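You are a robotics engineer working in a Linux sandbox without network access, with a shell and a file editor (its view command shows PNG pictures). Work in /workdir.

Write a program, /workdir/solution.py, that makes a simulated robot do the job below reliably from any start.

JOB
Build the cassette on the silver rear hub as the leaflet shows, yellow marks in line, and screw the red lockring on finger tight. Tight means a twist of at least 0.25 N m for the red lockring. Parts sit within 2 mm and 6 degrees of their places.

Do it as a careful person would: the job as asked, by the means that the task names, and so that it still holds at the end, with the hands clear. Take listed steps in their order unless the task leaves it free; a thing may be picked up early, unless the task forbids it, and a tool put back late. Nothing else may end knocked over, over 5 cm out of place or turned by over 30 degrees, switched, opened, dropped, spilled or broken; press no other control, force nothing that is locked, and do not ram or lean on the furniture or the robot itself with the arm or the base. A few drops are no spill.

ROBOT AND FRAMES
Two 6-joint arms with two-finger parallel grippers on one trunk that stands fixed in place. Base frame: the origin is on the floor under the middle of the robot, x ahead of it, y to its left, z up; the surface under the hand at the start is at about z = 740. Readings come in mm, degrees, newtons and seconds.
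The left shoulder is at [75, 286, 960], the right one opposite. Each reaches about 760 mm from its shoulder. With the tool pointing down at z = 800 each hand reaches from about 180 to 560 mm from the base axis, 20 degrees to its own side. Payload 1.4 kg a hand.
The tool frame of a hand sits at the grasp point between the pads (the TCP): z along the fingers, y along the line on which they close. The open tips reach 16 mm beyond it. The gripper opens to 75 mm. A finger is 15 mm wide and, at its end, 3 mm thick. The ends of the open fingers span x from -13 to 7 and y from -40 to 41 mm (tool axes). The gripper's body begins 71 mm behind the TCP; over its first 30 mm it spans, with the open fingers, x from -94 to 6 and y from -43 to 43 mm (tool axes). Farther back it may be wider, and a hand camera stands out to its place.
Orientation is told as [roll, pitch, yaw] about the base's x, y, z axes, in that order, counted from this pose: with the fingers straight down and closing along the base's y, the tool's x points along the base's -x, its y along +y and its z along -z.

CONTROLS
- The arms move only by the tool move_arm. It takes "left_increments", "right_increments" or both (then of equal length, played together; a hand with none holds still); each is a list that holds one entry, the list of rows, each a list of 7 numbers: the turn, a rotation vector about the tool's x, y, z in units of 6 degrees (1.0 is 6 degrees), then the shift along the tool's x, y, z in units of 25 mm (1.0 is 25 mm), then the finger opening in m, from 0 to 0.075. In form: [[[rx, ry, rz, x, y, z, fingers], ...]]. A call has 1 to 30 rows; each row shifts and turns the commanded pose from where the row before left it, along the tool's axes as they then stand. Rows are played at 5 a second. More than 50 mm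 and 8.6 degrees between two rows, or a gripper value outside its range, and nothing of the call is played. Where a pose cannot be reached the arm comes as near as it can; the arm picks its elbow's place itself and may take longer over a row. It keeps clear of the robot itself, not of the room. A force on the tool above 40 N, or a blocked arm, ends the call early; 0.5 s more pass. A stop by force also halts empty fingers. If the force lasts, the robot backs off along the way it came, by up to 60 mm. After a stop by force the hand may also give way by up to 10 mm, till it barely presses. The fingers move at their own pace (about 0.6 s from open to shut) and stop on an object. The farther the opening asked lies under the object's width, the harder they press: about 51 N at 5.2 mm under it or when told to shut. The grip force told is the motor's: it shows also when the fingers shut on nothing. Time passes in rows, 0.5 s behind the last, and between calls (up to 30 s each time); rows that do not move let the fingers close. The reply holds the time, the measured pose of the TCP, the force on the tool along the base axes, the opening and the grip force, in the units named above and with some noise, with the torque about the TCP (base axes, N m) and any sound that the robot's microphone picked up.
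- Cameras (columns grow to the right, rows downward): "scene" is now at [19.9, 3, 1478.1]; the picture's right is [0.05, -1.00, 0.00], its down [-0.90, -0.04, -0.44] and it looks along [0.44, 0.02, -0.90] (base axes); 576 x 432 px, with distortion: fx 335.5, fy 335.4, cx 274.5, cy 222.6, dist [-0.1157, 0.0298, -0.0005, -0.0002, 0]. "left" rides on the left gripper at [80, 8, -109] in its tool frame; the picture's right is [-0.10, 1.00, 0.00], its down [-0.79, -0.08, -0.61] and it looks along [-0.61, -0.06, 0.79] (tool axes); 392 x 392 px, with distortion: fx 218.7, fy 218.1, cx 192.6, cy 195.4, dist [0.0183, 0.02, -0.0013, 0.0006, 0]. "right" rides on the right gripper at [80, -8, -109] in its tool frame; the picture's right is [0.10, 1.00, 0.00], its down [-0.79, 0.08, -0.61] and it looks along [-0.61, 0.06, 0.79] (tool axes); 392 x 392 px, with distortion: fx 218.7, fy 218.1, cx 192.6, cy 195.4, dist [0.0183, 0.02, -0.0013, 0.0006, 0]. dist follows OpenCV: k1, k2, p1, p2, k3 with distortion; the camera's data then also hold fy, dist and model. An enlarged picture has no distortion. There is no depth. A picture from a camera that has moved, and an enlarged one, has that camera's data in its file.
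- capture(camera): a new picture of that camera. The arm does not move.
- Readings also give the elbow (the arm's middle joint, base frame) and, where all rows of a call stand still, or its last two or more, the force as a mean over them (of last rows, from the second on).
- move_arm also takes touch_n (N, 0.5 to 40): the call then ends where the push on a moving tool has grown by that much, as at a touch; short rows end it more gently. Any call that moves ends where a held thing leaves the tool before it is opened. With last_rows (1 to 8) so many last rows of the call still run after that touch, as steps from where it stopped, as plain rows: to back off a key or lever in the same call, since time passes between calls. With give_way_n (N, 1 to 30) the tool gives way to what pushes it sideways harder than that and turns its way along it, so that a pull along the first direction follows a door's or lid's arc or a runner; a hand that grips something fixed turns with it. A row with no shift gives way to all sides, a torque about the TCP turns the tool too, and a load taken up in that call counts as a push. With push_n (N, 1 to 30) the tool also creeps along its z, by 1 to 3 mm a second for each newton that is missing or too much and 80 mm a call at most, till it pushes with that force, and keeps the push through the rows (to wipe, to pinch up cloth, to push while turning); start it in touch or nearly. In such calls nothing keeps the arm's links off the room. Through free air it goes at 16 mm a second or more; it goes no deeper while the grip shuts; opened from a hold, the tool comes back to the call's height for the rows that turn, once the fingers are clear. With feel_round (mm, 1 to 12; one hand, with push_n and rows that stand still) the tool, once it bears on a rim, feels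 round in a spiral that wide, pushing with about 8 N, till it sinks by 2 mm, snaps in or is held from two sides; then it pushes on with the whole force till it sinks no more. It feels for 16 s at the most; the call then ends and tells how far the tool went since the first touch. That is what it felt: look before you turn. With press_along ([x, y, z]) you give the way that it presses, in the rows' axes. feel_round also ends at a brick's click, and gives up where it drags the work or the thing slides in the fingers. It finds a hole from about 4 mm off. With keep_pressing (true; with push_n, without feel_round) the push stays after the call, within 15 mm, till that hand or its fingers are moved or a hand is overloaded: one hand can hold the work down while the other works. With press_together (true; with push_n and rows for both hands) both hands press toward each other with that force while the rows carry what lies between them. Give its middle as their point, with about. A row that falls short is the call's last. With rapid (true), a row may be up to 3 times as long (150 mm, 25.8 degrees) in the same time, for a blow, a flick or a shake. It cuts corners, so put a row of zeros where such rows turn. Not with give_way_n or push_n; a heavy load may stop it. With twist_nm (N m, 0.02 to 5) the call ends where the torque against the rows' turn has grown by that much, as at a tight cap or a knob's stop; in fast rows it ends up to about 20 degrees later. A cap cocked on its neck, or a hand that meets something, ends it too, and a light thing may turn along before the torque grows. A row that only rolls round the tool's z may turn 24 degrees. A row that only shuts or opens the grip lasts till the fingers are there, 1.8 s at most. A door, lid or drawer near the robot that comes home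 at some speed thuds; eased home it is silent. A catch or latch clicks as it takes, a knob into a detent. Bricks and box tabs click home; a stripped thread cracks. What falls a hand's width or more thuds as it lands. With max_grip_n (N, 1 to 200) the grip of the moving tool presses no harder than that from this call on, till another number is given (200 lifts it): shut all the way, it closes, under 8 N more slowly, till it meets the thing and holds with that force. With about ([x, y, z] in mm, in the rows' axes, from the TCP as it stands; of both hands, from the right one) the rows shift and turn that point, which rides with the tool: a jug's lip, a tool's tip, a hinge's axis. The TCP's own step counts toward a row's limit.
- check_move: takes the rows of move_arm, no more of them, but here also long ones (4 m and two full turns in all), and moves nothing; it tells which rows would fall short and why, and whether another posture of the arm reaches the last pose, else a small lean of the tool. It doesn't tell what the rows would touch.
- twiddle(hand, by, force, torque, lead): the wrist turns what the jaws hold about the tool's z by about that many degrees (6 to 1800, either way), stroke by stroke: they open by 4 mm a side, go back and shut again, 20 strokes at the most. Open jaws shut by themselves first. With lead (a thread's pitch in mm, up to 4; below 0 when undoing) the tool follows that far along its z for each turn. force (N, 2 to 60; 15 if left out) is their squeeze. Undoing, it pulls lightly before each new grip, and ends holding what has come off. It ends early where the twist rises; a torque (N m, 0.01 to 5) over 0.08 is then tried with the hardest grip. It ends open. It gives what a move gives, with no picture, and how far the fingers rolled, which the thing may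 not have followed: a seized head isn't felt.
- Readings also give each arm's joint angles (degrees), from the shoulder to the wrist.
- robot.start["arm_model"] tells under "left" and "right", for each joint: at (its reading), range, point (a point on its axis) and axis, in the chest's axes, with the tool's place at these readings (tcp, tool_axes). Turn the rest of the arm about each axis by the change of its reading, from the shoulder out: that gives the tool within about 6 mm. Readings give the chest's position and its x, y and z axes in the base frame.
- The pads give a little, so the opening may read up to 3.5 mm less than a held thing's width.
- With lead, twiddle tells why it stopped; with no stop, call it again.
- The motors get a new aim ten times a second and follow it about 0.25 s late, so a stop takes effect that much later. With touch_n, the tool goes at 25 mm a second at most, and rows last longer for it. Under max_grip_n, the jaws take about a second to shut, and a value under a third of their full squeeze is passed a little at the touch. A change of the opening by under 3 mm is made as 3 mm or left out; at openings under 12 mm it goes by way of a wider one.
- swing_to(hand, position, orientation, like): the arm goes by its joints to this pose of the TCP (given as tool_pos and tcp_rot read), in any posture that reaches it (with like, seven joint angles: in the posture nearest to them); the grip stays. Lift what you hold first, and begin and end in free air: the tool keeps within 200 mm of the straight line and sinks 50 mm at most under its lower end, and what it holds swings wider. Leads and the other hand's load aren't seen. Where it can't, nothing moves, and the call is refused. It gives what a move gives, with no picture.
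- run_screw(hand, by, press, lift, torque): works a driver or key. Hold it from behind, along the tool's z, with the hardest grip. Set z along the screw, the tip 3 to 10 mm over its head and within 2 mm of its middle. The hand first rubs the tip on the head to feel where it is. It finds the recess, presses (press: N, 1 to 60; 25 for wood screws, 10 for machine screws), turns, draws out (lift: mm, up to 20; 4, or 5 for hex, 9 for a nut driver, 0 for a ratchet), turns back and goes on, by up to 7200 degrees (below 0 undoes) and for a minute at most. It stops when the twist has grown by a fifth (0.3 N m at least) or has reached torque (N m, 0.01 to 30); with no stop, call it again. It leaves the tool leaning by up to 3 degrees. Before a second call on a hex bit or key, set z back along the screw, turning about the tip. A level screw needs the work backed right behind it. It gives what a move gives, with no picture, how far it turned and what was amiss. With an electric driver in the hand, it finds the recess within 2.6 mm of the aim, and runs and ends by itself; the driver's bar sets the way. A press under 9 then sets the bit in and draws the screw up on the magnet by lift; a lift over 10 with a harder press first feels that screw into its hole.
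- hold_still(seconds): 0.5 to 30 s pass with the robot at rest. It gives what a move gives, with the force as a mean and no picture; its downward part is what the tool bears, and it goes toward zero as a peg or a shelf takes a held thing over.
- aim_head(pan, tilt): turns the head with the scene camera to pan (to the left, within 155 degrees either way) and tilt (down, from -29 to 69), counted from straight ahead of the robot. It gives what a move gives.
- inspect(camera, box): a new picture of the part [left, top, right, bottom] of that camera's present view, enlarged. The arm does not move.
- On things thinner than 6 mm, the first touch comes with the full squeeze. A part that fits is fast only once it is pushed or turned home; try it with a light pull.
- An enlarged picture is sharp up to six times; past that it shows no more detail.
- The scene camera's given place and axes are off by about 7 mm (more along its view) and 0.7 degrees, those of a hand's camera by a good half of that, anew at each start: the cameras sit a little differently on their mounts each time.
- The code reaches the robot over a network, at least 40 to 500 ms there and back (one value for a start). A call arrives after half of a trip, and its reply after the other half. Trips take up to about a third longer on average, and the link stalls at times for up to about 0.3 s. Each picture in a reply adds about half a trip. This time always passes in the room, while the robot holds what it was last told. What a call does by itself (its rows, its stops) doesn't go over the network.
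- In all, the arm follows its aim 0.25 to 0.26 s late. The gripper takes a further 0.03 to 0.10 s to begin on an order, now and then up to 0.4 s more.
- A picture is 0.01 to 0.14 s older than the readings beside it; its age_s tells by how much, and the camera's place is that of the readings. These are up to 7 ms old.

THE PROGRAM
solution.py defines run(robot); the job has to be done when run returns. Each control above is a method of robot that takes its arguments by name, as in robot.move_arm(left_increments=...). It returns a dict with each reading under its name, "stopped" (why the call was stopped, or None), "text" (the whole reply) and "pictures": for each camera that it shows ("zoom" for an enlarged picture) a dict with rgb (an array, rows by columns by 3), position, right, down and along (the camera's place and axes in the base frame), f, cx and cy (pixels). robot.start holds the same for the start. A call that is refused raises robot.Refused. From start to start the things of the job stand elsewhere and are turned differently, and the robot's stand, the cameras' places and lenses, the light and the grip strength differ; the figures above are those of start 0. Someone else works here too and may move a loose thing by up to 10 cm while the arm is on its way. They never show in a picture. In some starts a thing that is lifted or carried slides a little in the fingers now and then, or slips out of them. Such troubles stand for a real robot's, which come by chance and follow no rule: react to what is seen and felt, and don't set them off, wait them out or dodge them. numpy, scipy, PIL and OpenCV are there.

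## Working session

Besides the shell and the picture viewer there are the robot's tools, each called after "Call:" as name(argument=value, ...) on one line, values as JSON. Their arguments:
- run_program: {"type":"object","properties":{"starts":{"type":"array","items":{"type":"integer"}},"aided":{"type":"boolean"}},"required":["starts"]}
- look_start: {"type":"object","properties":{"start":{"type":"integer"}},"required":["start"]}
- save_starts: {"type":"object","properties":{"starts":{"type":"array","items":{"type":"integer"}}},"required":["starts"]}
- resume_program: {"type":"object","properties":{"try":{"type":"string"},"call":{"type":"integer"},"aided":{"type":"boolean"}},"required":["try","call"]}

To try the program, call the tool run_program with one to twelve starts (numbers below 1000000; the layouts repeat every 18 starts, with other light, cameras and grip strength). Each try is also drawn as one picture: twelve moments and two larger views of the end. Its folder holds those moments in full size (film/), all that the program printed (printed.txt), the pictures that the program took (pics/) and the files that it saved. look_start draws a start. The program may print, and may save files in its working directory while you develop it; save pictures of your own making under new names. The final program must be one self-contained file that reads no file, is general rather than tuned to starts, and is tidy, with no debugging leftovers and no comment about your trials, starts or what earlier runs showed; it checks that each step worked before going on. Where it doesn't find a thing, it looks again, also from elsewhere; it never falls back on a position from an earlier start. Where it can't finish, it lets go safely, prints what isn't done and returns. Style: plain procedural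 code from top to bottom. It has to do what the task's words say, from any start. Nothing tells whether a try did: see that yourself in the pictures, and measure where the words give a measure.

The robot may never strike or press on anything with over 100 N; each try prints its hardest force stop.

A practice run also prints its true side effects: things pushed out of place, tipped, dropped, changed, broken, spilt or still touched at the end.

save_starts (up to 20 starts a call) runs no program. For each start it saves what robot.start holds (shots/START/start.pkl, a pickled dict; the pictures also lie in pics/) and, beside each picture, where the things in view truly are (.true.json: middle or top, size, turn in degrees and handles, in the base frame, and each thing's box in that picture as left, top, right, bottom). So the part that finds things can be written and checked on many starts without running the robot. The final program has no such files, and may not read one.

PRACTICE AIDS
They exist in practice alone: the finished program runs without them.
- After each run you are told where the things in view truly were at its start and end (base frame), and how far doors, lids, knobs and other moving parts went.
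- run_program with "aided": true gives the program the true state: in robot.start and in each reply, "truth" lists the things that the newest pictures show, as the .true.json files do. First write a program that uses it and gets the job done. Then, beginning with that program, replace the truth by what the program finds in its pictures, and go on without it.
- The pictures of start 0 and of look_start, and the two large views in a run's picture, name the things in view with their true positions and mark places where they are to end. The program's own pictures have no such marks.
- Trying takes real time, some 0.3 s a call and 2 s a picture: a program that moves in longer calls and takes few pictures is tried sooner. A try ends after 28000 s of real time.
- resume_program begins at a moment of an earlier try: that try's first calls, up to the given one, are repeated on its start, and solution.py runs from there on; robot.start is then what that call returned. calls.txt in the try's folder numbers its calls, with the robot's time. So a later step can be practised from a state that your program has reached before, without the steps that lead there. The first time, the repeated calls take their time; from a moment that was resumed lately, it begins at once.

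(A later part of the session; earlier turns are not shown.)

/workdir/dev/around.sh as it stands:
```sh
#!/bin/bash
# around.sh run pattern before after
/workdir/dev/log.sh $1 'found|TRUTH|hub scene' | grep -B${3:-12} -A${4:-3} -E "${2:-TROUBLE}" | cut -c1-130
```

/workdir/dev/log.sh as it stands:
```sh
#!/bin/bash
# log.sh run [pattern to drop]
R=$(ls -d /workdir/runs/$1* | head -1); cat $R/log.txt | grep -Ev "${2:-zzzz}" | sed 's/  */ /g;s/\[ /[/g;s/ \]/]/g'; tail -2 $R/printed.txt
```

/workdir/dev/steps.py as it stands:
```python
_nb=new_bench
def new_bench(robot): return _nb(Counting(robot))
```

Call:
run_program(starts=[48,49,50,51,52,53,54,56,57,58,59,67], aided=true)

```text
start 48: the program ran to its end; ended at 1527 s after 811 calls; force stops 0; side effects: none; picture: runs/035_start48/film.png
truly, at the start (base frame, mm): twenty-eight-tooth sprocket middle [500.0, 220.0, 770.0], turned -78.0 degrees; black spacer ring middle [325.0, -230.0, 772.0], turned -90.0 degrees; twenty-four-tooth sprocket middle [505.0, 65.0, 770.0], turned -105.0 degrees; black spacer ring middle [325.0, -305.0, 772.0], turned -90.0 degrees; twenty-one-tooth sprocket middle [340.0, 230.0, 770.0], turned -70.0 degrees; black spacer ring middle [325.0, -380.0, 772.0], turned -90.0 degrees; nineteen-tooth sprocket middle [355.0, 105.0, 770.0], turned -98.0 degrees; black spacer ring middle [410.0, -230.0, 772.0], turned -90.0 degrees; seventeen-tooth sprocket middle [515.0, -245.0, 770.0], turned -76.0 degrees; black spacer ring middle [410.0, -305.0, 772.0], turned -90.0 degrees; fifteen-tooth sprocket middle [340.0, -5.0, 770.0], turned -108.0 degrees; black spacer ring middle [410.0, -380.0, 772.0], turned -90.0 degrees; thirteen-tooth sprocket middle [520.0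, -440.0, 770.0], turned -81.0 degrees; eleven-tooth sprocket middle [520.0, -348.0, 771.0], turned -102.0 degrees; red lockring middle [375.0, -455.0, 766.0], turned -90.0 degrees; cassette job board middle [425.0, -105.0, 756.0], turned -90.0 degrees
truly, at the end (base frame, mm): twenty-eight-tooth sprocket middle [485.0, -104.0, 848.0], turned -90.0 degrees; black spacer ring middle [485.0, -104.0, 855.0], turned -90.0 degrees; twenty-four-tooth sprocket middle [485.0, -104.0, 853.0], turned -90.0 degrees; black spacer ring middle [485.0, -104.0, 864.0], turned -91.0 degrees; twenty-one-tooth sprocket middle [485.0, -104.0, 857.0], turned -91.0 degrees; nineteen-tooth sprocket middle [485.0, -104.0, 862.0], turned -91.0 degrees; black spacer ring middle [484.0, -104.0, 850.0], turned -90.0 degrees; seventeen-tooth sprocket middle [485.0, -104.0, 867.0], turned -90.0 degrees; black spacer ring middle [485.0, -104.0, 860.0], turned -91.0 degrees; fifteen-tooth sprocket middle [485.0, -104.0, 871.0], turned -91.0 degrees; thirteen-tooth sprocket middle [485.0, -104.0, 876.0], turned -91.0 degrees; eleven-tooth sprocket middle [484.0, -104.0, 879.0], turned -91.0 degrees; red lockring middle [485.0, -104.0, 881.0], turned -146.0 degrees
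The cassette is built and the lockring is tight.

start 49: the program ran to its end; ended at 1545 s after 869 calls; force stops 0; side effects: none; picture: runs/035_start49/film.png
truly, at the start (base frame, mm): twenty-eight-tooth sprocket middle [450.0, 420.0, 770.0], turned -78.0 degrees; black spacer ring middle [275.0, -30.0, 772.0], turned -90.0 degrees; twenty-four-tooth sprocket middle [455.0, 265.0, 770.0], turned -105.0 degrees; black spacer ring middle [275.0, -105.0, 772.0], turned -90.0 degrees; twenty-one-tooth sprocket middle [290.0, 430.0, 770.0], turned -70.0 degrees; black spacer ring middle [275.0, -180.0, 772.0], turned -90.0 degrees; nineteen-tooth sprocket middle [305.0, 305.0, 770.0], turned -98.0 degrees; black spacer ring middle [360.0, -30.0, 772.0], turned -90.0 degrees; seventeen-tooth sprocket middle [465.0, -45.0, 770.0], turned -76.0 degrees; black spacer ring middle [360.0, -105.0, 772.0], turned -90.0 degrees; fifteen-tooth sprocket middle [290.0, 195.0, 770.0], turned -108.0 degrees; black spacer ring middle [360.0, -180.0, 772.0], turned -90.0 degrees; thirteen-tooth sprocket middle [470.0, -240.0, 770.0], turned -81.0 degrees; eleven-tooth sprocket middle [470.0, -148.0, 771.0], turned -102.0 degrees; red lockring middle [325.0, -255.0, 766.0], turned -90.0 degrees; cassette job board middle [375.0, 95.0, 756.0], turned -90.0 degrees
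truly, at the end (base frame, mm): twenty-eight-tooth sprocket middle [435.0, 95.0, 848.0], turned -90.0 degrees; black spacer ring middle [436.0, 95.0, 855.0], turned -91.0 degrees; twenty-four-tooth sprocket middle [435.0, 95.0, 853.0], turned -91.0 degrees; black spacer ring middle [435.0, 95.0, 864.0], turned -91.0 degrees; twenty-one-tooth sprocket middle [435.0, 95.0, 857.0], turned -91.0 degrees; nineteen-tooth sprocket middle [435.0, 95.0, 862.0], turned -91.0 degrees; black spacer ring middle [435.0, 95.0, 850.0], turned -94.0 degrees; seventeen-tooth sprocket middle [435.0, 95.0, 867.0], turned -91.0 degrees; black spacer ring middle [435.0, 95.0, 860.0], turned -92.0 degrees; fifteen-tooth sprocket middle [435.0, 95.0, 871.0], turned -91.0 degrees; black spacer ring middle [436.0, 95.0, 869.0], turned -92.0 degrees; thirteen-tooth sprocket middle [435.0, 95.0, 876.0], turned -91.0 degrees; eleven-tooth sprocket middle [435.0, 95.0, 879.0], turned -91.0 degrees; red lockring middle [435.0, 95.0, 881.0], turned -148.0 degrees
Looking again, because there is no free way for the left arm.
The cassette is built and the lockring is tight.

start 50: the program ran to its end; ended at 1599 s after 840 calls; force stops 0; side effects: none; picture: runs/035_start50/film.png
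truly, at the start (base frame, mm): twenty-eight-tooth sprocket middle [550.0, 270.0, 770.0], turned -78.0 degrees; black spacer ring middle [375.0, -180.0, 772.0], turned -90.0 degrees; twenty-four-tooth sprocket middle [555.0, 115.0, 770.0], turned -105.0 degrees; black spacer ring middle [375.0, -255.0, 772.0], turned -90.0 degrees; twenty-one-tooth sprocket middle [390.0, 280.0, 770.0], turned -70.0 degrees; black spacer ring middle [375.0, -330.0, 772.0], turned -90.0 degrees; nineteen-tooth sprocket middle [405.0, 155.0, 770.0], turned -98.0 degrees; black spacer ring middle [460.0, -180.0, 772.0], turned -90.0 degrees; seventeen-tooth sprocket middle [565.0, -195.0, 770.0], turned -76.0 degrees; black spacer ring middle [460.0, -255.0, 772.0], turned -90.0 degrees; fifteen-tooth sprocket middle [390.0, 45.0, 770.0], turned -108.0 degrees; black spacer ring middle [460.0, -330.0, 772.0], turned -90.0 degrees; thirteen-tooth sprocket middle [570.0, -390.0, 770.0], turned -81.0 degrees; eleven-tooth sprocket middle [570.0, -298.0, 771.0], turned -102.0 degrees; red lockring middle [425.0, -405.0, 766.0], turned -90.0 degrees; cassette job board middle [475.0, -55.0, 756.0], turned -90.0 degrees
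truly, at the end (base frame, mm): twenty-eight-tooth sprocket middle [535.0, -55.0, 848.0], turned -90.0 degrees; black spacer ring middle [536.0, -54.0, 855.0], turned -89.0 degrees; twenty-four-tooth sprocket middle [535.0, -55.0, 853.0], turned -91.0 degrees; black spacer ring middle [535.0, -55.0, 864.0], turned -90.0 degrees; twenty-one-tooth sprocket middle [535.0, -54.0, 857.0], turned -91.0 degrees; black spacer ring middle [535.0, -55.0, 874.0], turned -90.0 degrees; nineteen-tooth sprocket middle [535.0, -54.0, 862.0], turned -91.0 degrees; black spacer ring middle [536.0, -55.0, 850.0], turned -88.0 degrees; seventeen-tooth sprocket middle [535.0, -55.0, 867.0], turned -91.0 degrees; black spacer ring middle [535.0, -54.0, 860.0], turned -90.0 degrees; fifteen-tooth sprocket middle [535.0, -55.0, 871.0], turned -91.0 degrees; black spacer ring middle [536.0, -55.0, 869.0], turned -90.0 degrees; thirteen-tooth sprocket middle [535.0, -55.0, 876.0], turned -91.0 degrees; eleven-tooth sprocket middle [535.0, -54.0, 879.0], turned -91.0 degrees; red lockring middle [535.0, -55.0, 881.0], turned -145.0 degrees
The cassette is built and the lockring is tight.

start 51: the program ran to its end; ended at 1474 s after 781 calls; force stops 0; side effects: none; picture: runs/035_start51/film.png
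truly, at the start (base frame, mm): twenty-eight-tooth sprocket middle [450.0, 270.0, 770.0], turned -78.0 degrees; black spacer ring middle [275.0, -180.0, 772.0], turned -90.0 degrees; twenty-four-tooth sprocket middle [455.0, 115.0, 770.0], turned -105.0 degrees; black spacer ring middle [275.0, -255.0, 772.0], turned -90.0 degrees; twenty-one-tooth sprocket middle [290.0, 280.0, 770.0], turned -70.0 degrees; black spacer ring middle [275.0, -330.0, 772.0], turned -90.0 degrees; nineteen-tooth sprocket middle [305.0, 155.0, 770.0], turned -98.0 degrees; black spacer ring middle [360.0, -180.0, 772.0], turned -90.0 degrees; seventeen-tooth sprocket middle [465.0, -195.0, 770.0], turned -76.0 degrees; black spacer ring middle [360.0, -255.0, 772.0], turned -90.0 degrees; fifteen-tooth sprocket middle [290.0, 45.0, 770.0], turned -108.0 degrees; black spacer ring middle [360.0, -330.0, 772.0], turned -90.0 degrees; thirteen-tooth sprocket middle [470.0, -390.0, 770.0], turned -81.0 degrees; eleven-tooth sprocket middle [470.0, -298.0, 771.0], turned -102.0 degrees; red lockring middle [325.0, -405.0, 766.0], turned -90.0 degrees; cassette job board middle [375.0, -55.0, 756.0], turned -90.0 degrees
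truly, at the end (base frame, mm): twenty-eight-tooth sprocket middle [435.0, -55.0, 848.0], turned -90.0 degrees; black spacer ring middle [435.0, -55.0, 855.0], turned -92.0 degrees; twenty-four-tooth sprocket middle [435.0, -55.0, 853.0], turned -90.0 degrees; black spacer ring middle [435.0, -55.0, 864.0], turned -92.0 degrees; twenty-one-tooth sprocket middle [435.0, -55.0, 857.0], turned -91.0 degrees; nineteen-tooth sprocket middle [435.0, -55.0, 862.0], turned -91.0 degrees; black spacer ring middle [435.0, -55.0, 850.0], turned -89.0 degrees; seventeen-tooth sprocket middle [435.0, -55.0, 867.0], turned -91.0 degrees; black spacer ring middle [435.0, -55.0, 860.0], turned -89.0 degrees; fifteen-tooth sprocket middle [435.0, -55.0, 871.0], turned -91.0 degrees; black spacer ring middle [435.0, -55.0, 869.0], turned -90.0 degrees; thirteen-tooth sprocket middle [435.0, -55.0, 876.0], turned -91.0 degrees; eleven-tooth sprocket middle [435.0, -55.0, 879.0], turned -91.0 degrees; red lockring middle [435.0, -55.0, 881.0], turned -142.0 degrees
The cassette is built and the lockring is tight.

start 52: the program ran to its end; ended at 1520 s after 773 calls; force stops 0; side effects: none; picture: runs/035_start52/film.png
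truly, at the start (base frame, mm): twenty-eight-tooth sprocket middle [500.0, 220.0, 770.0], turned -78.0 degrees; black spacer ring middle [325.0, -230.0, 772.0], turned -90.0 degrees; twenty-four-tooth sprocket middle [505.0, 65.0, 770.0], turned -105.0 degrees; black spacer ring middle [325.0, -305.0, 772.0], turned -90.0 degrees; twenty-one-tooth sprocket middle [340.0, 230.0, 770.0], turned -70.0 degrees; black spacer ring middle [325.0, -380.0, 772.0], turned -90.0 degrees; nineteen-tooth sprocket middle [355.0, 105.0, 770.0], turned -98.0 degrees; black spacer ring middle [410.0, -230.0, 772.0], turned -90.0 degrees; seventeen-tooth sprocket middle [515.0, -245.0, 770.0], turned -76.0 degrees; black spacer ring middle [410.0, -305.0, 772.0], turned -90.0 degrees; fifteen-tooth sprocket middle [340.0, -5.0, 770.0], turned -108.0 degrees; black spacer ring middle [410.0, -380.0, 772.0], turned -90.0 degrees; thirteen-tooth sprocket middle [520.0, -440.0, 770.0], turned -81.0 degrees; eleven-tooth sprocket middle [520.0, -348.0, 771.0], turned -102.0 degrees; red lockring middle [375.0, -455.0, 766.0], turned -90.0 degrees; cassette job board middle [425.0, -105.0, 756.0], turned -90.0 degrees
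truly, at the end (base frame, mm): twenty-eight-tooth sprocket middle [485.0, -104.0, 848.0], turned -90.0 degrees; black spacer ring middle [485.0, -104.0, 855.0], turned -90.0 degrees; twenty-four-tooth sprocket middle [485.0, -104.0, 853.0], turned -91.0 degrees; twenty-one-tooth sprocket middle [485.0, -104.0, 857.0], turned -91.0 degrees; nineteen-tooth sprocket middle [485.0, -105.0, 862.0], turned -91.0 degrees; black spacer ring middle [485.0, -104.0, 850.0], turned -91.0 degrees; seventeen-tooth sprocket middle [485.0, -104.0, 867.0], turned -91.0 degrees; black spacer ring middle [485.0, -104.0, 860.0], turned -92.0 degrees; fifteen-tooth sprocket middle [485.0, -104.0, 871.0], turned -91.0 degrees; thirteen-tooth sprocket middle [485.0, -104.0, 876.0], turned -91.0 degrees; eleven-tooth sprocket middle [485.0, -104.0, 879.0], turned -91.0 degrees; red lockring middle [485.0, -104.0, 881.0], turned -154.0 degrees
Looking again, because the right arm was stopped in row 3 (right hand): the held thing left the tool; the commanded pose is now the measured one.
The cassette is built and the lockring is tight.

start 53: the program ran to its end; ended at 2222 s after 1151 calls; force stops 0; side effects: none; picture: runs/035_start53/film.png
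truly, at the start (base frame, mm): twenty-eight-tooth sprocket middle [550.0, 320.0, 770.0], turned -78.0 degrees; black spacer ring middle [375.0, -130.0, 772.0], turned -90.0 degrees; twenty-four-tooth sprocket middle [555.0, 165.0, 770.0], turned -105.0 degrees; black spacer ring middle [375.0, -205.0, 772.0], turned -90.0 degrees; twenty-one-tooth sprocket middle [390.0, 330.0, 770.0], turned -70.0 degrees; black spacer ring middle [375.0, -280.0, 772.0], turned -90.0 degrees; nineteen-tooth sprocket middle [405.0, 205.0, 770.0], turned -98.0 degrees; black spacer ring middle [460.0, -130.0, 772.0], turned -90.0 degrees; seventeen-tooth sprocket middle [565.0, -145.0, 770.0], turned -76.0 degrees; black spacer ring middle [460.0, -205.0, 772.0], turned -90.0 degrees; fifteen-tooth sprocket middle [390.0, 95.0, 770.0], turned -108.0 degrees; black spacer ring middle [460.0, -280.0, 772.0], turned -90.0 degrees; thirteen-tooth sprocket middle [570.0, -340.0, 770.0], turned -81.0 degrees; eleven-tooth sprocket middle [570.0, -248.0, 771.0], turned -102.0 degrees; red lockring middle [425.0, -355.0, 766.0], turned -90.0 degrees
truly, at the end (base frame, mm): twenty-eight-tooth sprocket middle [535.0, -5.0, 848.0], turned -90.0 degrees; twenty-four-tooth sprocket middle [535.0, -5.0, 853.0], turned -91.0 degrees; twenty-one-tooth sprocket middle [535.0, -5.0, 857.0], turned -91.0 degrees; black spacer ring middle [535.0, -5.0, 874.0], turned -90.0 degrees; nineteen-tooth sprocket middle [535.0, -5.0, 862.0], turned -91.0 degrees; seventeen-tooth sprocket middle [535.0, -5.0, 867.0], turned -91.0 degrees; fifteen-tooth sprocket middle [535.0, -5.0, 871.0], turned -91.0 degrees; thirteen-tooth sprocket middle [535.0, -5.0, 876.0], turned -91.0 degrees; eleven-tooth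 sprocket middle [535.0, -5.0, 879.0], turned -91.0 degrees; red lockring middle [535.0, -5.0, 881.0], turned -141.0 degrees
Looking again, because the lockring doesn't draw down tight.
Looking again, because the left arm was stopped in row 3 (left hand): the held thing left the tool; the commanded pose is now the measured one.
Looking again, because the lockring doesn't draw down tight.
Stopped, because the lockring doesn't draw down tight. Not done: tightening the lockring.

start 54: the program ran to its end; ended at 1693 s after 833 calls; force stops 0; side effects: none; picture: runs/035_start54/film.png
truly, at the start (base frame, mm): twenty-eight-tooth sprocket middle [450.0, 320.0, 770.0], turned -78.0 degrees; black spacer ring middle [275.0, -130.0, 772.0], turned -90.0 degrees; twenty-four-tooth sprocket middle [455.0, 165.0, 770.0], turned -105.0 degrees; black spacer ring middle [275.0, -205.0, 772.0], turned -90.0 degrees; twenty-one-tooth sprocket middle [290.0, 330.0, 770.0], turned -70.0 degrees; black spacer ring middle [275.0, -280.0, 772.0], turned -90.0 degrees; nineteen-tooth sprocket middle [305.0, 205.0, 770.0], turned -98.0 degrees; black spacer ring middle [360.0, -130.0, 772.0], turned -90.0 degrees; seventeen-tooth sprocket middle [465.0, -145.0, 770.0], turned -76.0 degrees; black spacer ring middle [360.0, -205.0, 772.0], turned -90.0 degrees; fifteen-tooth sprocket middle [290.0, 95.0, 770.0], turned -108.0 degrees; black spacer ring middle [360.0, -280.0, 772.0], turned -90.0 degrees; thirteen-tooth sprocket middle [470.0, -340.0, 770.0], turned -81.0 degrees; eleven-tooth sprocket middle [470.0, -248.0, 771.0], turned -102.0 degrees; red lockring middle [325.0, -355.0, 766.0], turned -90.0 degrees; cassette job board middle [375.0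, -5.0, 756.0], turned -90.0 degrees
truly, at the end (base frame, mm): twenty-eight-tooth sprocket middle [435.0, -5.0, 848.0], turned -90.0 degrees; black spacer ring middle [435.0, -5.0, 855.0], turned -91.0 degrees; twenty-four-tooth sprocket middle [435.0, -5.0, 853.0], turned -91.0 degrees; black spacer ring middle [435.0, -5.0, 864.0], turned -91.0 degrees; twenty-one-tooth sprocket middle [435.0, -5.0, 857.0], turned -91.0 degrees; black spacer ring middle [435.0, -5.0, 874.0], turned -91.0 degrees; nineteen-tooth sprocket middle [435.0, -5.0, 862.0], turned -91.0 degrees; black spacer ring middle [435.0, -5.0, 850.0], turned -91.0 degrees; seventeen-tooth sprocket middle [435.0, -5.0, 867.0], turned -91.0 degrees; black spacer ring middle [435.0, -5.0, 860.0], turned -90.0 degrees; fifteen-tooth sprocket middle [435.0, -5.0, 871.0], turned -91.0 degrees; black spacer ring middle [435.0, -5.0, 869.0], turned -90.0 degrees; thirteen-tooth sprocket middle [435.0, -5.0, 876.0], turned -91.0 degrees; eleven-tooth sprocket middle [435.0, -5.0, 879.0], turned -91.0 degrees; red lockring middle [435.0, -5.0, 881.0], turned -157.0 degrees
The cassette is built and the lockring is tight.

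start 56: the program ran to its end; ended at 392 s after 459 calls; force stops 0; side effects: none; picture: runs/035_start56/film.png
truly, at the start (base frame, mm): twenty-eight-tooth sprocket middle [450.0, 270.0, 770.0], turned -78.0 degrees; black spacer ring middle [275.0, -180.0, 772.0], turned -90.0 degrees; twenty-four-tooth sprocket middle [455.0, 115.0, 770.0], turned -105.0 degrees; black spacer ring middle [275.0, -255.0, 772.0], turned -90.0 degrees; twenty-one-tooth sprocket middle [290.0, 280.0, 770.0], turned -70.0 degrees; black spacer ring middle [275.0, -330.0, 772.0], turned -90.0 degrees; nineteen-tooth sprocket middle [305.0, 155.0, 770.0], turned -98.0 degrees; black spacer ring middle [360.0, -180.0, 772.0], turned -90.0 degrees; seventeen-tooth sprocket middle [465.0, -195.0, 770.0], turned -76.0 degrees; black spacer ring middle [360.0, -255.0, 772.0], turned -90.0 degrees; fifteen-tooth sprocket middle [290.0, 45.0, 770.0], turned -108.0 degrees; black spacer ring middle [360.0, -330.0, 772.0], turned -90.0 degrees; thirteen-tooth sprocket middle [470.0, -390.0, 770.0], turned -81.0 degrees; eleven-tooth sprocket middle [470.0, -298.0, 771.0], turned -102.0 degrees; red lockring middle [325.0, -405.0, 766.0], turned -90.0 degrees; cassette job board middle [375.0, -55.0, 756.0], turned -90.0 degrees
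truly, at the end (base frame, mm): twenty-eight-tooth sprocket middle [435.0, -55.0, 848.0], turned -90.0 degrees; black spacer ring middle [275.0, -180.0, 772.0], turned -90.0 degrees; twenty-four-tooth sprocket middle [453.0, 111.0, 771.0], turned -91.0 degrees; black spacer ring middle [275.0, -255.0, 772.0], turned -90.0 degrees; twenty-one-tooth sprocket middle [290.0, 280.0, 770.0], turned -70.0 degrees; black spacer ring middle [275.0, -330.0, 772.0], turned -90.0 degrees; nineteen-tooth sprocket middle [305.0, 155.0, 770.0], turned -98.0 degrees; black spacer ring middle [435.0, -55.0, 850.0], turned -88.0 degrees; seventeen-tooth sprocket middle [465.0, -195.0, 770.0], turned -76.0 degrees; black spacer ring middle [360.0, -255.0, 772.0], turned -90.0 degrees; fifteen-tooth sprocket middle [290.0, 45.0, 770.0], turned -108.0 degrees; black spacer ring middle [360.0, -330.0, 772.0], turned -90.0 degrees; thirteen-tooth sprocket middle [470.0, -390.0, 770.0], turned -81.0 degrees; eleven-tooth sprocket middle [470.0, -298.0, 771.0], turned -102.0 degrees; red lockring middle [325.0, -405.0, 766.0], turned -90.0 degrees
Looking again, because the 24-tooth sprocket is not where it was.
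Looking again, because the 24-tooth sprocket can't be found.
Looking again, because the 24-tooth sprocket can't be found.
Stopped, because the 24-tooth sprocket can't be found. Not done: putting on the 24-tooth sprocket, putting on the spacer, putting on the 21-tooth sprocket, putting on the spacer, putting on the 19-tooth sprocket, putting on the spacer, putting on the 17-tooth sprocket, putting on the spacer, putting on the 15-tooth sprocket, putting on the spacer, putting on the 13-tooth sprocket, putting on the 11-tooth sprocket, putting on the lockring, tightening the lockring.

start 57: the program ran to its end; ended at 1639 s after 839 calls; force stops 0; side effects: none; picture: runs/035_start57/film.png
truly, at the start (base frame, mm): twenty-eight-tooth sprocket middle [500.0, 420.0, 770.0], turned -78.0 degrees; black spacer ring middle [325.0, -30.0, 772.0], turned -90.0 degrees; twenty-four-tooth sprocket middle [505.0, 265.0, 770.0], turned -105.0 degrees; black spacer ring middle [325.0, -105.0, 772.0], turned -90.0 degrees; twenty-one-tooth sprocket middle [340.0, 430.0, 770.0], turned -70.0 degrees; black spacer ring middle [325.0, -180.0, 772.0], turned -90.0 degrees; nineteen-tooth sprocket middle [355.0, 305.0, 770.0], turned -98.0 degrees; black spacer ring middle [410.0, -30.0, 772.0], turned -90.0 degrees; seventeen-tooth sprocket middle [515.0, -45.0, 770.0], turned -76.0 degrees; black spacer ring middle [410.0, -105.0, 772.0], turned -90.0 degrees; fifteen-tooth sprocket middle [340.0, 195.0, 770.0], turned -108.0 degrees; black spacer ring middle [410.0, -180.0, 772.0], turned -90.0 degrees; thirteen-tooth sprocket middle [520.0, -240.0, 770.0], turned -81.0 degrees; eleven-tooth sprocket middle [520.0, -148.0, 771.0], turned -102.0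 degrees; red lockring middle [375.0, -255.0, 766.0], turned -90.0 degrees; silver rear hub middle [485.0, 95.0, 819.0], turned -90.0 degrees
truly, at the end (base frame, mm): twenty-eight-tooth sprocket middle [485.0, 95.0, 848.0], turned -90.0 degrees; black spacer ring middle [485.0, 95.0, 855.0], turned -93.0 degrees; twenty-four-tooth sprocket middle [485.0, 95.0, 853.0], turned -91.0 degrees; twenty-one-tooth sprocket middle [485.0, 95.0, 857.0], turned -91.0 degrees; nineteen-tooth sprocket middle [485.0, 95.0, 862.0], turned -91.0 degrees; black spacer ring middle [485.0, 95.0, 850.0], turned -92.0 degrees; seventeen-tooth sprocket middle [485.0, 95.0, 867.0], turned -91.0 degrees; black spacer ring middle [485.0, 95.0, 860.0], turned -93.0 degrees; fifteen-tooth sprocket middle [485.0, 95.0, 871.0], turned -91.0 degrees; thirteen-tooth sprocket middle [485.0, 95.0, 876.0], turned -91.0 degrees; eleven-tooth sprocket middle [485.0, 95.0, 879.0], turned -91.0 degrees; red lockring middle [485.0, 95.0, 881.0], turned -157.0 degrees
Looking again, because there is no free way for the left arm.
The cassette is built and the lockring is tight.

start 58: the program ran to its end; ended at 531 s after 467 calls; force stops 0; side effects: none; picture: runs/035_start58/film.png
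truly, at the start (base frame, mm): twenty-eight-tooth sprocket middle [450.0, 370.0, 770.0], turned -78.0 degrees; black spacer ring middle [275.0, -80.0, 772.0], turned -90.0 degrees; twenty-four-tooth sprocket middle [455.0, 215.0, 770.0], turned -105.0 degrees; black spacer ring middle [275.0, -155.0, 772.0], turned -90.0 degrees; twenty-one-tooth sprocket middle [290.0, 380.0, 770.0], turned -70.0 degrees; black spacer ring middle [275.0, -230.0, 772.0], turned -90.0 degrees; nineteen-tooth sprocket middle [305.0, 255.0, 770.0], turned -98.0 degrees; black spacer ring middle [360.0, -80.0, 772.0], turned -90.0 degrees; seventeen-tooth sprocket middle [465.0, -95.0, 770.0], turned -76.0 degrees; black spacer ring middle [360.0, -155.0, 772.0], turned -90.0 degrees; fifteen-tooth sprocket middle [290.0, 145.0, 770.0], turned -108.0 degrees; black spacer ring middle [360.0, -230.0, 772.0], turned -90.0 degrees; thirteen-tooth sprocket middle [470.0, -290.0, 770.0], turned -81.0 degrees; eleven-tooth sprocket middle [470.0, -198.0, 771.0], turned -102.0 degrees; red lockring middle [325.0, -305.0, 766.0], turned -90.0 degrees; silver rear hub middle [435.0, 45.0, 819.0], turned -90.0 degrees
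truly, at the end (base frame, mm): twenty-eight-tooth sprocket middle [435.0, 45.0, 848.0], turned -90.0 degrees; black spacer ring middle [275.0, -80.0, 772.0], turned -90.0 degrees; twenty-four-tooth sprocket middle [458.0, 210.0, 770.0], turned -112.0 degrees; black spacer ring middle [275.0, -155.0, 772.0], turned -90.0 degrees; twenty-one-tooth sprocket middle [290.0, 380.0, 770.0], turned -70.0 degrees; black spacer ring middle [275.0, -230.0, 772.0], turned -90.0 degrees; nineteen-tooth sprocket middle [305.0, 255.0, 770.0], turned -98.0 degrees; black spacer ring middle [435.0, 45.0, 850.0], turned -91.0 degrees; seventeen-tooth sprocket middle [465.0, -95.0, 770.0], turned -76.0 degrees; black spacer ring middle [360.0, -155.0, 772.0], turned -90.0 degrees; fifteen-tooth sprocket middle [290.0, 145.0, 770.0], turned -108.0 degrees; black spacer ring middle [360.0, -230.0, 772.0], turned -90.0 degrees; thirteen-tooth sprocket middle [470.0, -290.0, 770.0], turned -81.0 degrees; eleven-tooth sprocket middle [470.0, -198.0, 771.0], turned -102.0 degrees; red lockring middle [325.0, -305.0, 766.0], turned -90.0 degrees
Looking again, because there is no free way for the left arm.
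Looking again, because there is no free way for the left arm.
Looking again, because the 24-tooth sprocket can't be found.
Stopped, because the 24-tooth sprocket can't be found. Not done: putting on the 24-tooth sprocket, putting on the spacer, putting on the 21-tooth sprocket, putting on the spacer, putting on the 19-tooth sprocket, putting on the spacer, putting on the 17-tooth sprocket, putting on the spacer, putting on the 15-tooth sprocket, putting on the spacer, putting on the 13-tooth sprocket, putting on the 11-tooth sprocket, putting on the lockring, tightening the lockring.

start 59: the program ran to its end; ended at 1630 s after 790 calls; force stops 0; side effects: none; picture: runs/035_start59/film.png
truly, at the start (base frame, mm): twenty-eight-tooth sprocket middle [450.0, 320.0, 770.0], turned -78.0 degrees; black spacer ring middle [275.0, -130.0, 772.0], turned -90.0 degrees; twenty-four-tooth sprocket middle [455.0, 165.0, 770.0], turned -105.0 degrees; black spacer ring middle [275.0, -205.0, 772.0], turned -90.0 degrees; twenty-one-tooth sprocket middle [290.0, 330.0, 770.0], turned -70.0 degrees; black spacer ring middle [275.0, -280.0, 772.0], turned -90.0 degrees; nineteen-tooth sprocket middle [305.0, 205.0, 770.0], turned -98.0 degrees; black spacer ring middle [360.0, -130.0, 772.0], turned -90.0 degrees; seventeen-tooth sprocket middle [465.0, -145.0, 770.0], turned -76.0 degrees; black spacer ring middle [360.0, -205.0, 772.0], turned -90.0 degrees; fifteen-tooth sprocket middle [290.0, 95.0, 770.0], turned -108.0 degrees; black spacer ring middle [360.0, -280.0, 772.0], turned -90.0 degrees; thirteen-tooth sprocket middle [470.0, -340.0, 770.0], turned -81.0 degrees; eleven-tooth sprocket middle [470.0, -248.0, 771.0], turned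 -102.0 degrees; red lockring middle [325.0, -355.0, 766.0], turned -90.0 degrees; cassette job board middle [375.0, -5.0, 756.0], turned -90.0 degrees
truly, at the end (base frame, mm): twenty-eight-tooth sprocket middle [435.0, -5.0, 848.0], turned -90.0 degrees; black spacer ring middle [435.0, -5.0, 855.0], turned -91.0 degrees; twenty-four-tooth sprocket middle [435.0, -5.0, 853.0], turned -91.0 degrees; black spacer ring middle [435.0, -5.0, 864.0], turned -91.0 degrees; twenty-one-tooth sprocket middle [435.0, -5.0, 857.0], turned -91.0 degrees; nineteen-tooth sprocket middle [435.0, -5.0, 862.0], turned -91.0 degrees; black spacer ring middle [435.0, -5.0, 850.0], turned -90.0 degrees; seventeen-tooth sprocket middle [435.0, -5.0, 867.0], turned -91.0 degrees; black spacer ring middle [435.0, -5.0, 860.0], turned -91.0 degrees; fifteen-tooth sprocket middle [435.0, -5.0, 871.0], turned -91.0 degrees; black spacer ring middle [435.0, -5.0, 869.0], turned -91.0 degrees; thirteen-tooth sprocket middle [435.0, -5.0, 876.0], turned -91.0 degrees; eleven-tooth sprocket middle [435.0, -5.0, 879.0], turned -91.0 degrees; red lockring middle [435.0, -5.0, 881.0], turned -142.0 degrees
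The cassette is built and the lockring is tight.

start 67: the program ran to its end; ended at 411 s after 254 calls; force stops 0; side effects: cog is still touched; picture: runs/035_start67/film.png
truly, at the start (base frame, mm): twenty-eight-tooth sprocket middle [450.0, 420.0, 770.0], turned -78.0 degrees; black spacer ring middle [275.0, -30.0, 772.0], turned -90.0 degrees; twenty-four-tooth sprocket middle [455.0, 265.0, 770.0], turned -105.0 degrees; black spacer ring middle [275.0, -105.0, 772.0], turned -90.0 degrees; twenty-one-tooth sprocket middle [290.0, 430.0, 770.0], turned -70.0 degrees; black spacer ring middle [275.0, -180.0, 772.0], turned -90.0 degrees; nineteen-tooth sprocket middle [305.0, 305.0, 770.0], turned -98.0 degrees; black spacer ring middle [360.0, -30.0, 772.0], turned -90.0 degrees; seventeen-tooth sprocket middle [465.0, -45.0, 770.0], turned -76.0 degrees; black spacer ring middle [360.0, -105.0, 772.0], turned -90.0 degrees; fifteen-tooth sprocket middle [290.0, 195.0, 770.0], turned -108.0 degrees; black spacer ring middle [360.0, -180.0, 772.0], turned -90.0 degrees; thirteen-tooth sprocket middle [470.0, -240.0, 770.0], turned -81.0 degrees; eleven-tooth sprocket middle [470.0, -148.0, 771.0], turned -102.0 degrees; red lockring middle [325.0, -255.0, 766.0], turned -90.0 degrees; silver rear hub middle [435.0, 95.0, 819.0], turned -90.0 degrees
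truly, at the end (base frame, mm): twenty-eight-tooth sprocket middle [435.0, 95.0, 848.0], turned -90.0 degrees; black spacer ring middle [435.0, 95.0, 855.0], turned -90.0 degrees; twenty-four-tooth sprocket middle [435.0, 95.0, 853.0], turned -90.0 degrees; black spacer ring middle [275.0, -105.0, 772.0], turned -90.0 degrees; twenty-one-tooth sprocket middle [426.0, 86.0, 903.0], turned -85.0 degrees; black spacer ring middle [275.0, -180.0, 772.0], turned -90.0 degrees; nineteen-tooth sprocket middle [305.0, 305.0, 770.0], turned -98.0 degrees; black spacer ring middle [435.0, 95.0, 850.0], turned -92.0 degrees; seventeen-tooth sprocket middle [465.0, -45.0, 770.0], turned -76.0 degrees; black spacer ring middle [360.0, -105.0, 772.0], turned -90.0 degrees; fifteen-tooth sprocket middle [290.0, 195.0, 770.0], turned -108.0 degrees; black spacer ring middle [360.0, -180.0, 772.0], turned -90.0 degrees; thirteen-tooth sprocket middle [470.0, -240.0, 770.0], turned -81.0 degrees; eleven-tooth sprocket middle [470.0, -148.0, 771.0], turned -102.0 degrees; red lockring middle [325.0, -255.0, 766.0], turned -90.0 degrees; silver rear hub middle [435.0, 95.0, 819.0], turned -90.0 degrees
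Looking again, because there is no free way for the left arm.
Looking again, because the 21-tooth sprocket sits too far askew in the fingers.
Looking again, because the left arm was short of its aim.
Looking again, because the left arm was short of its aim.
Stopped, because the left arm was short of its aim. Not done: putting on the 21-tooth sprocket, putting on the spacer, putting on the 19-tooth sprocket, putting on the spacer, putting on the 17-tooth sprocket, putting on the spacer, putting on the 15-tooth sprocket, putting on the spacer, putting on the 13-tooth sprocket, putting on the 11-tooth sprocket, putting on the lockring, tightening the lockring.
```

```bash
cd /workdir; for s in 49 57 58 67 52; do echo == $s; dev/log.sh 035_start$s 'found|TRUTH|mark|settled|hub scene|close_in|sight' | grep -B3 -E 'TROUBLE' | cut -c1-125; done; echo == 56; dev/around.sh 035_start56 TROUBLE 14 0 | head -15;  dev/log.sh 035_start56 | grep -m1 "TRUTH.*twenty-four"
```

```text
== 49
[134 204s] hub hand #65 0.83 [0. 0.1 0. -0. -0. 0.]
[143 228s] gripped 1.10
[144 230s] picked 1.10 [0.9 0. -1.4]
[144 230s] TROUBLE there is no free way for the left arm
== 57
[120 218s] hub hand #54 0.83 [0. 0. -0.1 -0. -0. -0.]
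[129 244s] gripped 0.80
[130 246s] picked 0.80 [0.4 -0.3 -2.2]
[130 246s] TROUBLE there is no free way for the left arm
== 58
[150 265s] hub hand #78 0.85 [0. 0.1 -0.1 -0. 0. 0.]
[159 291s] gripped 1.70
[160 293s] picked 1.70 [0.6 0. -1.7]
[160 293s] TROUBLE there is no free way for the left arm
--
[225 332s] survey 12 [437.2 39.9 879.6] -179.85 746.58
[228 354s] hub hand #84 0.86 [-2.1 3.1 0.9 0.3 -0. 0.]
[229 354s] hub hand #85 0.86 [0.1 -0. -0.1 -0. -0. -0.]
[229 354s] TROUBLE there is no free way for the left arm
== 67
[120 193s] hub hand #55 0.86 [0. 0.1 -0.1 0. 0. 0.]
[133 224s] gripped 1.30
[134 226s] picked 1.30 [-0.2 -0.2 -1.6]
[134 226s] TROUBLE there is no free way for the left arm
--
[242 398s] picked 1.30 [-0.6 0. -1.5]
[246 405s] held #113 0.89 [5.1 -8. 0.8 -0. 0. 15.7]
[246 405s] on hub [-9. 6.6 38.3] [-0.3 0.7 16.2]
[246 405s] TROUBLE the 21-tooth sprocket sits too far askew in the fingers
[247 405s] CHECKPOINT 4_1 247
[248 408s] TROUBLE the left arm was short of its aim
[249 408s] CHECKPOINT 4_2 249
[250 408s] TROUBLE the left arm was short of its aim
[251 408s] CHECKPOINT 4_3 251
[252 409s] TROUBLE the left arm was short of its aim
== 52
[732 1447s] hub hand #449 0.64 [-0.2 0.2 0. -0.1 -0. -0.1]
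[734 1451s] hub hand #450 0.66 [-0.2 0.2 0.2 -0.1 -0. 0.]
[735 1453s] STOPPED stopped in row 3 (right hand): the held thing left the tool; the commanded pose is now the measured one
[735 1453s] TROUBLE the right arm was stopped in row 3 (right hand): the held thing left the tool; the commanded pose is now 
== 56
[142 246s] sight #71 0.85 [0.6 -0.5 -0.1 0.4 -0.3 6.1]
[142 246s] close_in [0.5 -1.6 2.5 0.3 -0.3 -0.]
[143 250s] settled [-0.8 0.6 -1.1 0.2 0.1 -0.]
[144 250s] sight #72 0.83 [-1.1 -0.5 -0. 0.8 0.1 1.5]
[144 250s] close_in [-1.8 -2.2 2.4 0.7 -0. 1.5]
[145 253s] settled [-0.3 0.2 -0.8 -0. -0. 0.]
[146 253s] sight #73 0.79 [0.4 0.6 0.6 2.3 -0.9 3.2]
[146 253s] close_in [0.1 -0.2 3.1 2.4 -0.8 0.1]
[147 257s] settled [0.3 -0.3 -1.2 -0.1 -0.2 0.]
[148 257s] sight #74 0.81 [-0.6 -1.8 0.1 1. 0.1 -0.3]
[148 257s] close_in [-0.9 -1.5 2.6 1.1 0.3 -0.2]
[149 261s] settled [-0.3 -1.3 0.4 -0.1 0.1 -0.]
[150 261s] mark 0.00 0.00
[150 261s] sight #75 0.24 [-1.1 -1. 1.1 1.3 -1. -1.2]
[153 266s] TROUBLE the 24-tooth sprocket is not where it was
[154 266s] TRUTH {'name': 'twenty-four-tooth sprocket', 'centre': [453.0, 111.0, 771.0], 'yaw': -91.0, 'tilt': 9, 'foot_top_z': [760.0, 782.0]}
```

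```bash
cd /workdir && ls dev dev/src && wc -l dev/src/* && cat dev/mk.sh
```

```text
dev:
around.sh
base.py
dv.py
e1.py
e10.py
e11.py
e12.py
e2.py
e3.py
e4.py
e5.py
e6.py
e7.py
e8.py
e9.py
ed.py
fake.py
full.py
harness.py
kin.py
lint.py
log.sh
meas.py
mk.sh
mont.py
mot0.py
pairs.py
plans.py
plot.py
res.py
show.py
src
src_v1
src_v2
stat.py
steps.py
t1.py
t10.py
t11.py
t12.py
t13.py
t2.py
t3.py
t4.py
t5.py
t6.py
t7.py
t8.py
t9.py
vis0.py
x1.py

dev/src:
10_geom.py
20_vision.py
30_shapes.py
40_arms.py
50_looking.py
60_travel.py
70_grasps.py
80_picking.py
85_placing.py
88_lockring.py
90_job.py
  104 dev/src/10_geom.py
  186 dev/src/20_vision.py
  204 dev/src/30_shapes.py
  209 dev/src/40_arms.py
  226 dev/src/50_looking.py
  112 dev/src/60_travel.py
  162 dev/src/70_grasps.py
  115 dev/src/80_picking.py
  206 dev/src/85_placing.py
  104 dev/src/88_lockring.py
  129 dev/src/90_job.py
 1757 total
#!/bin/bash
# mk.sh experiment.py [checkpoint file]
cd /workdir; for f in dev/src/*.py; do cat $f; echo; echo; done > solution.py; cat dev/harness.py dev/steps.py $1 >> solution.py
if [ -n "$2" ]; then echo "STATE='$(cat $2)'" >> solution.py; fi; python3 -m py_compile solution.py
```

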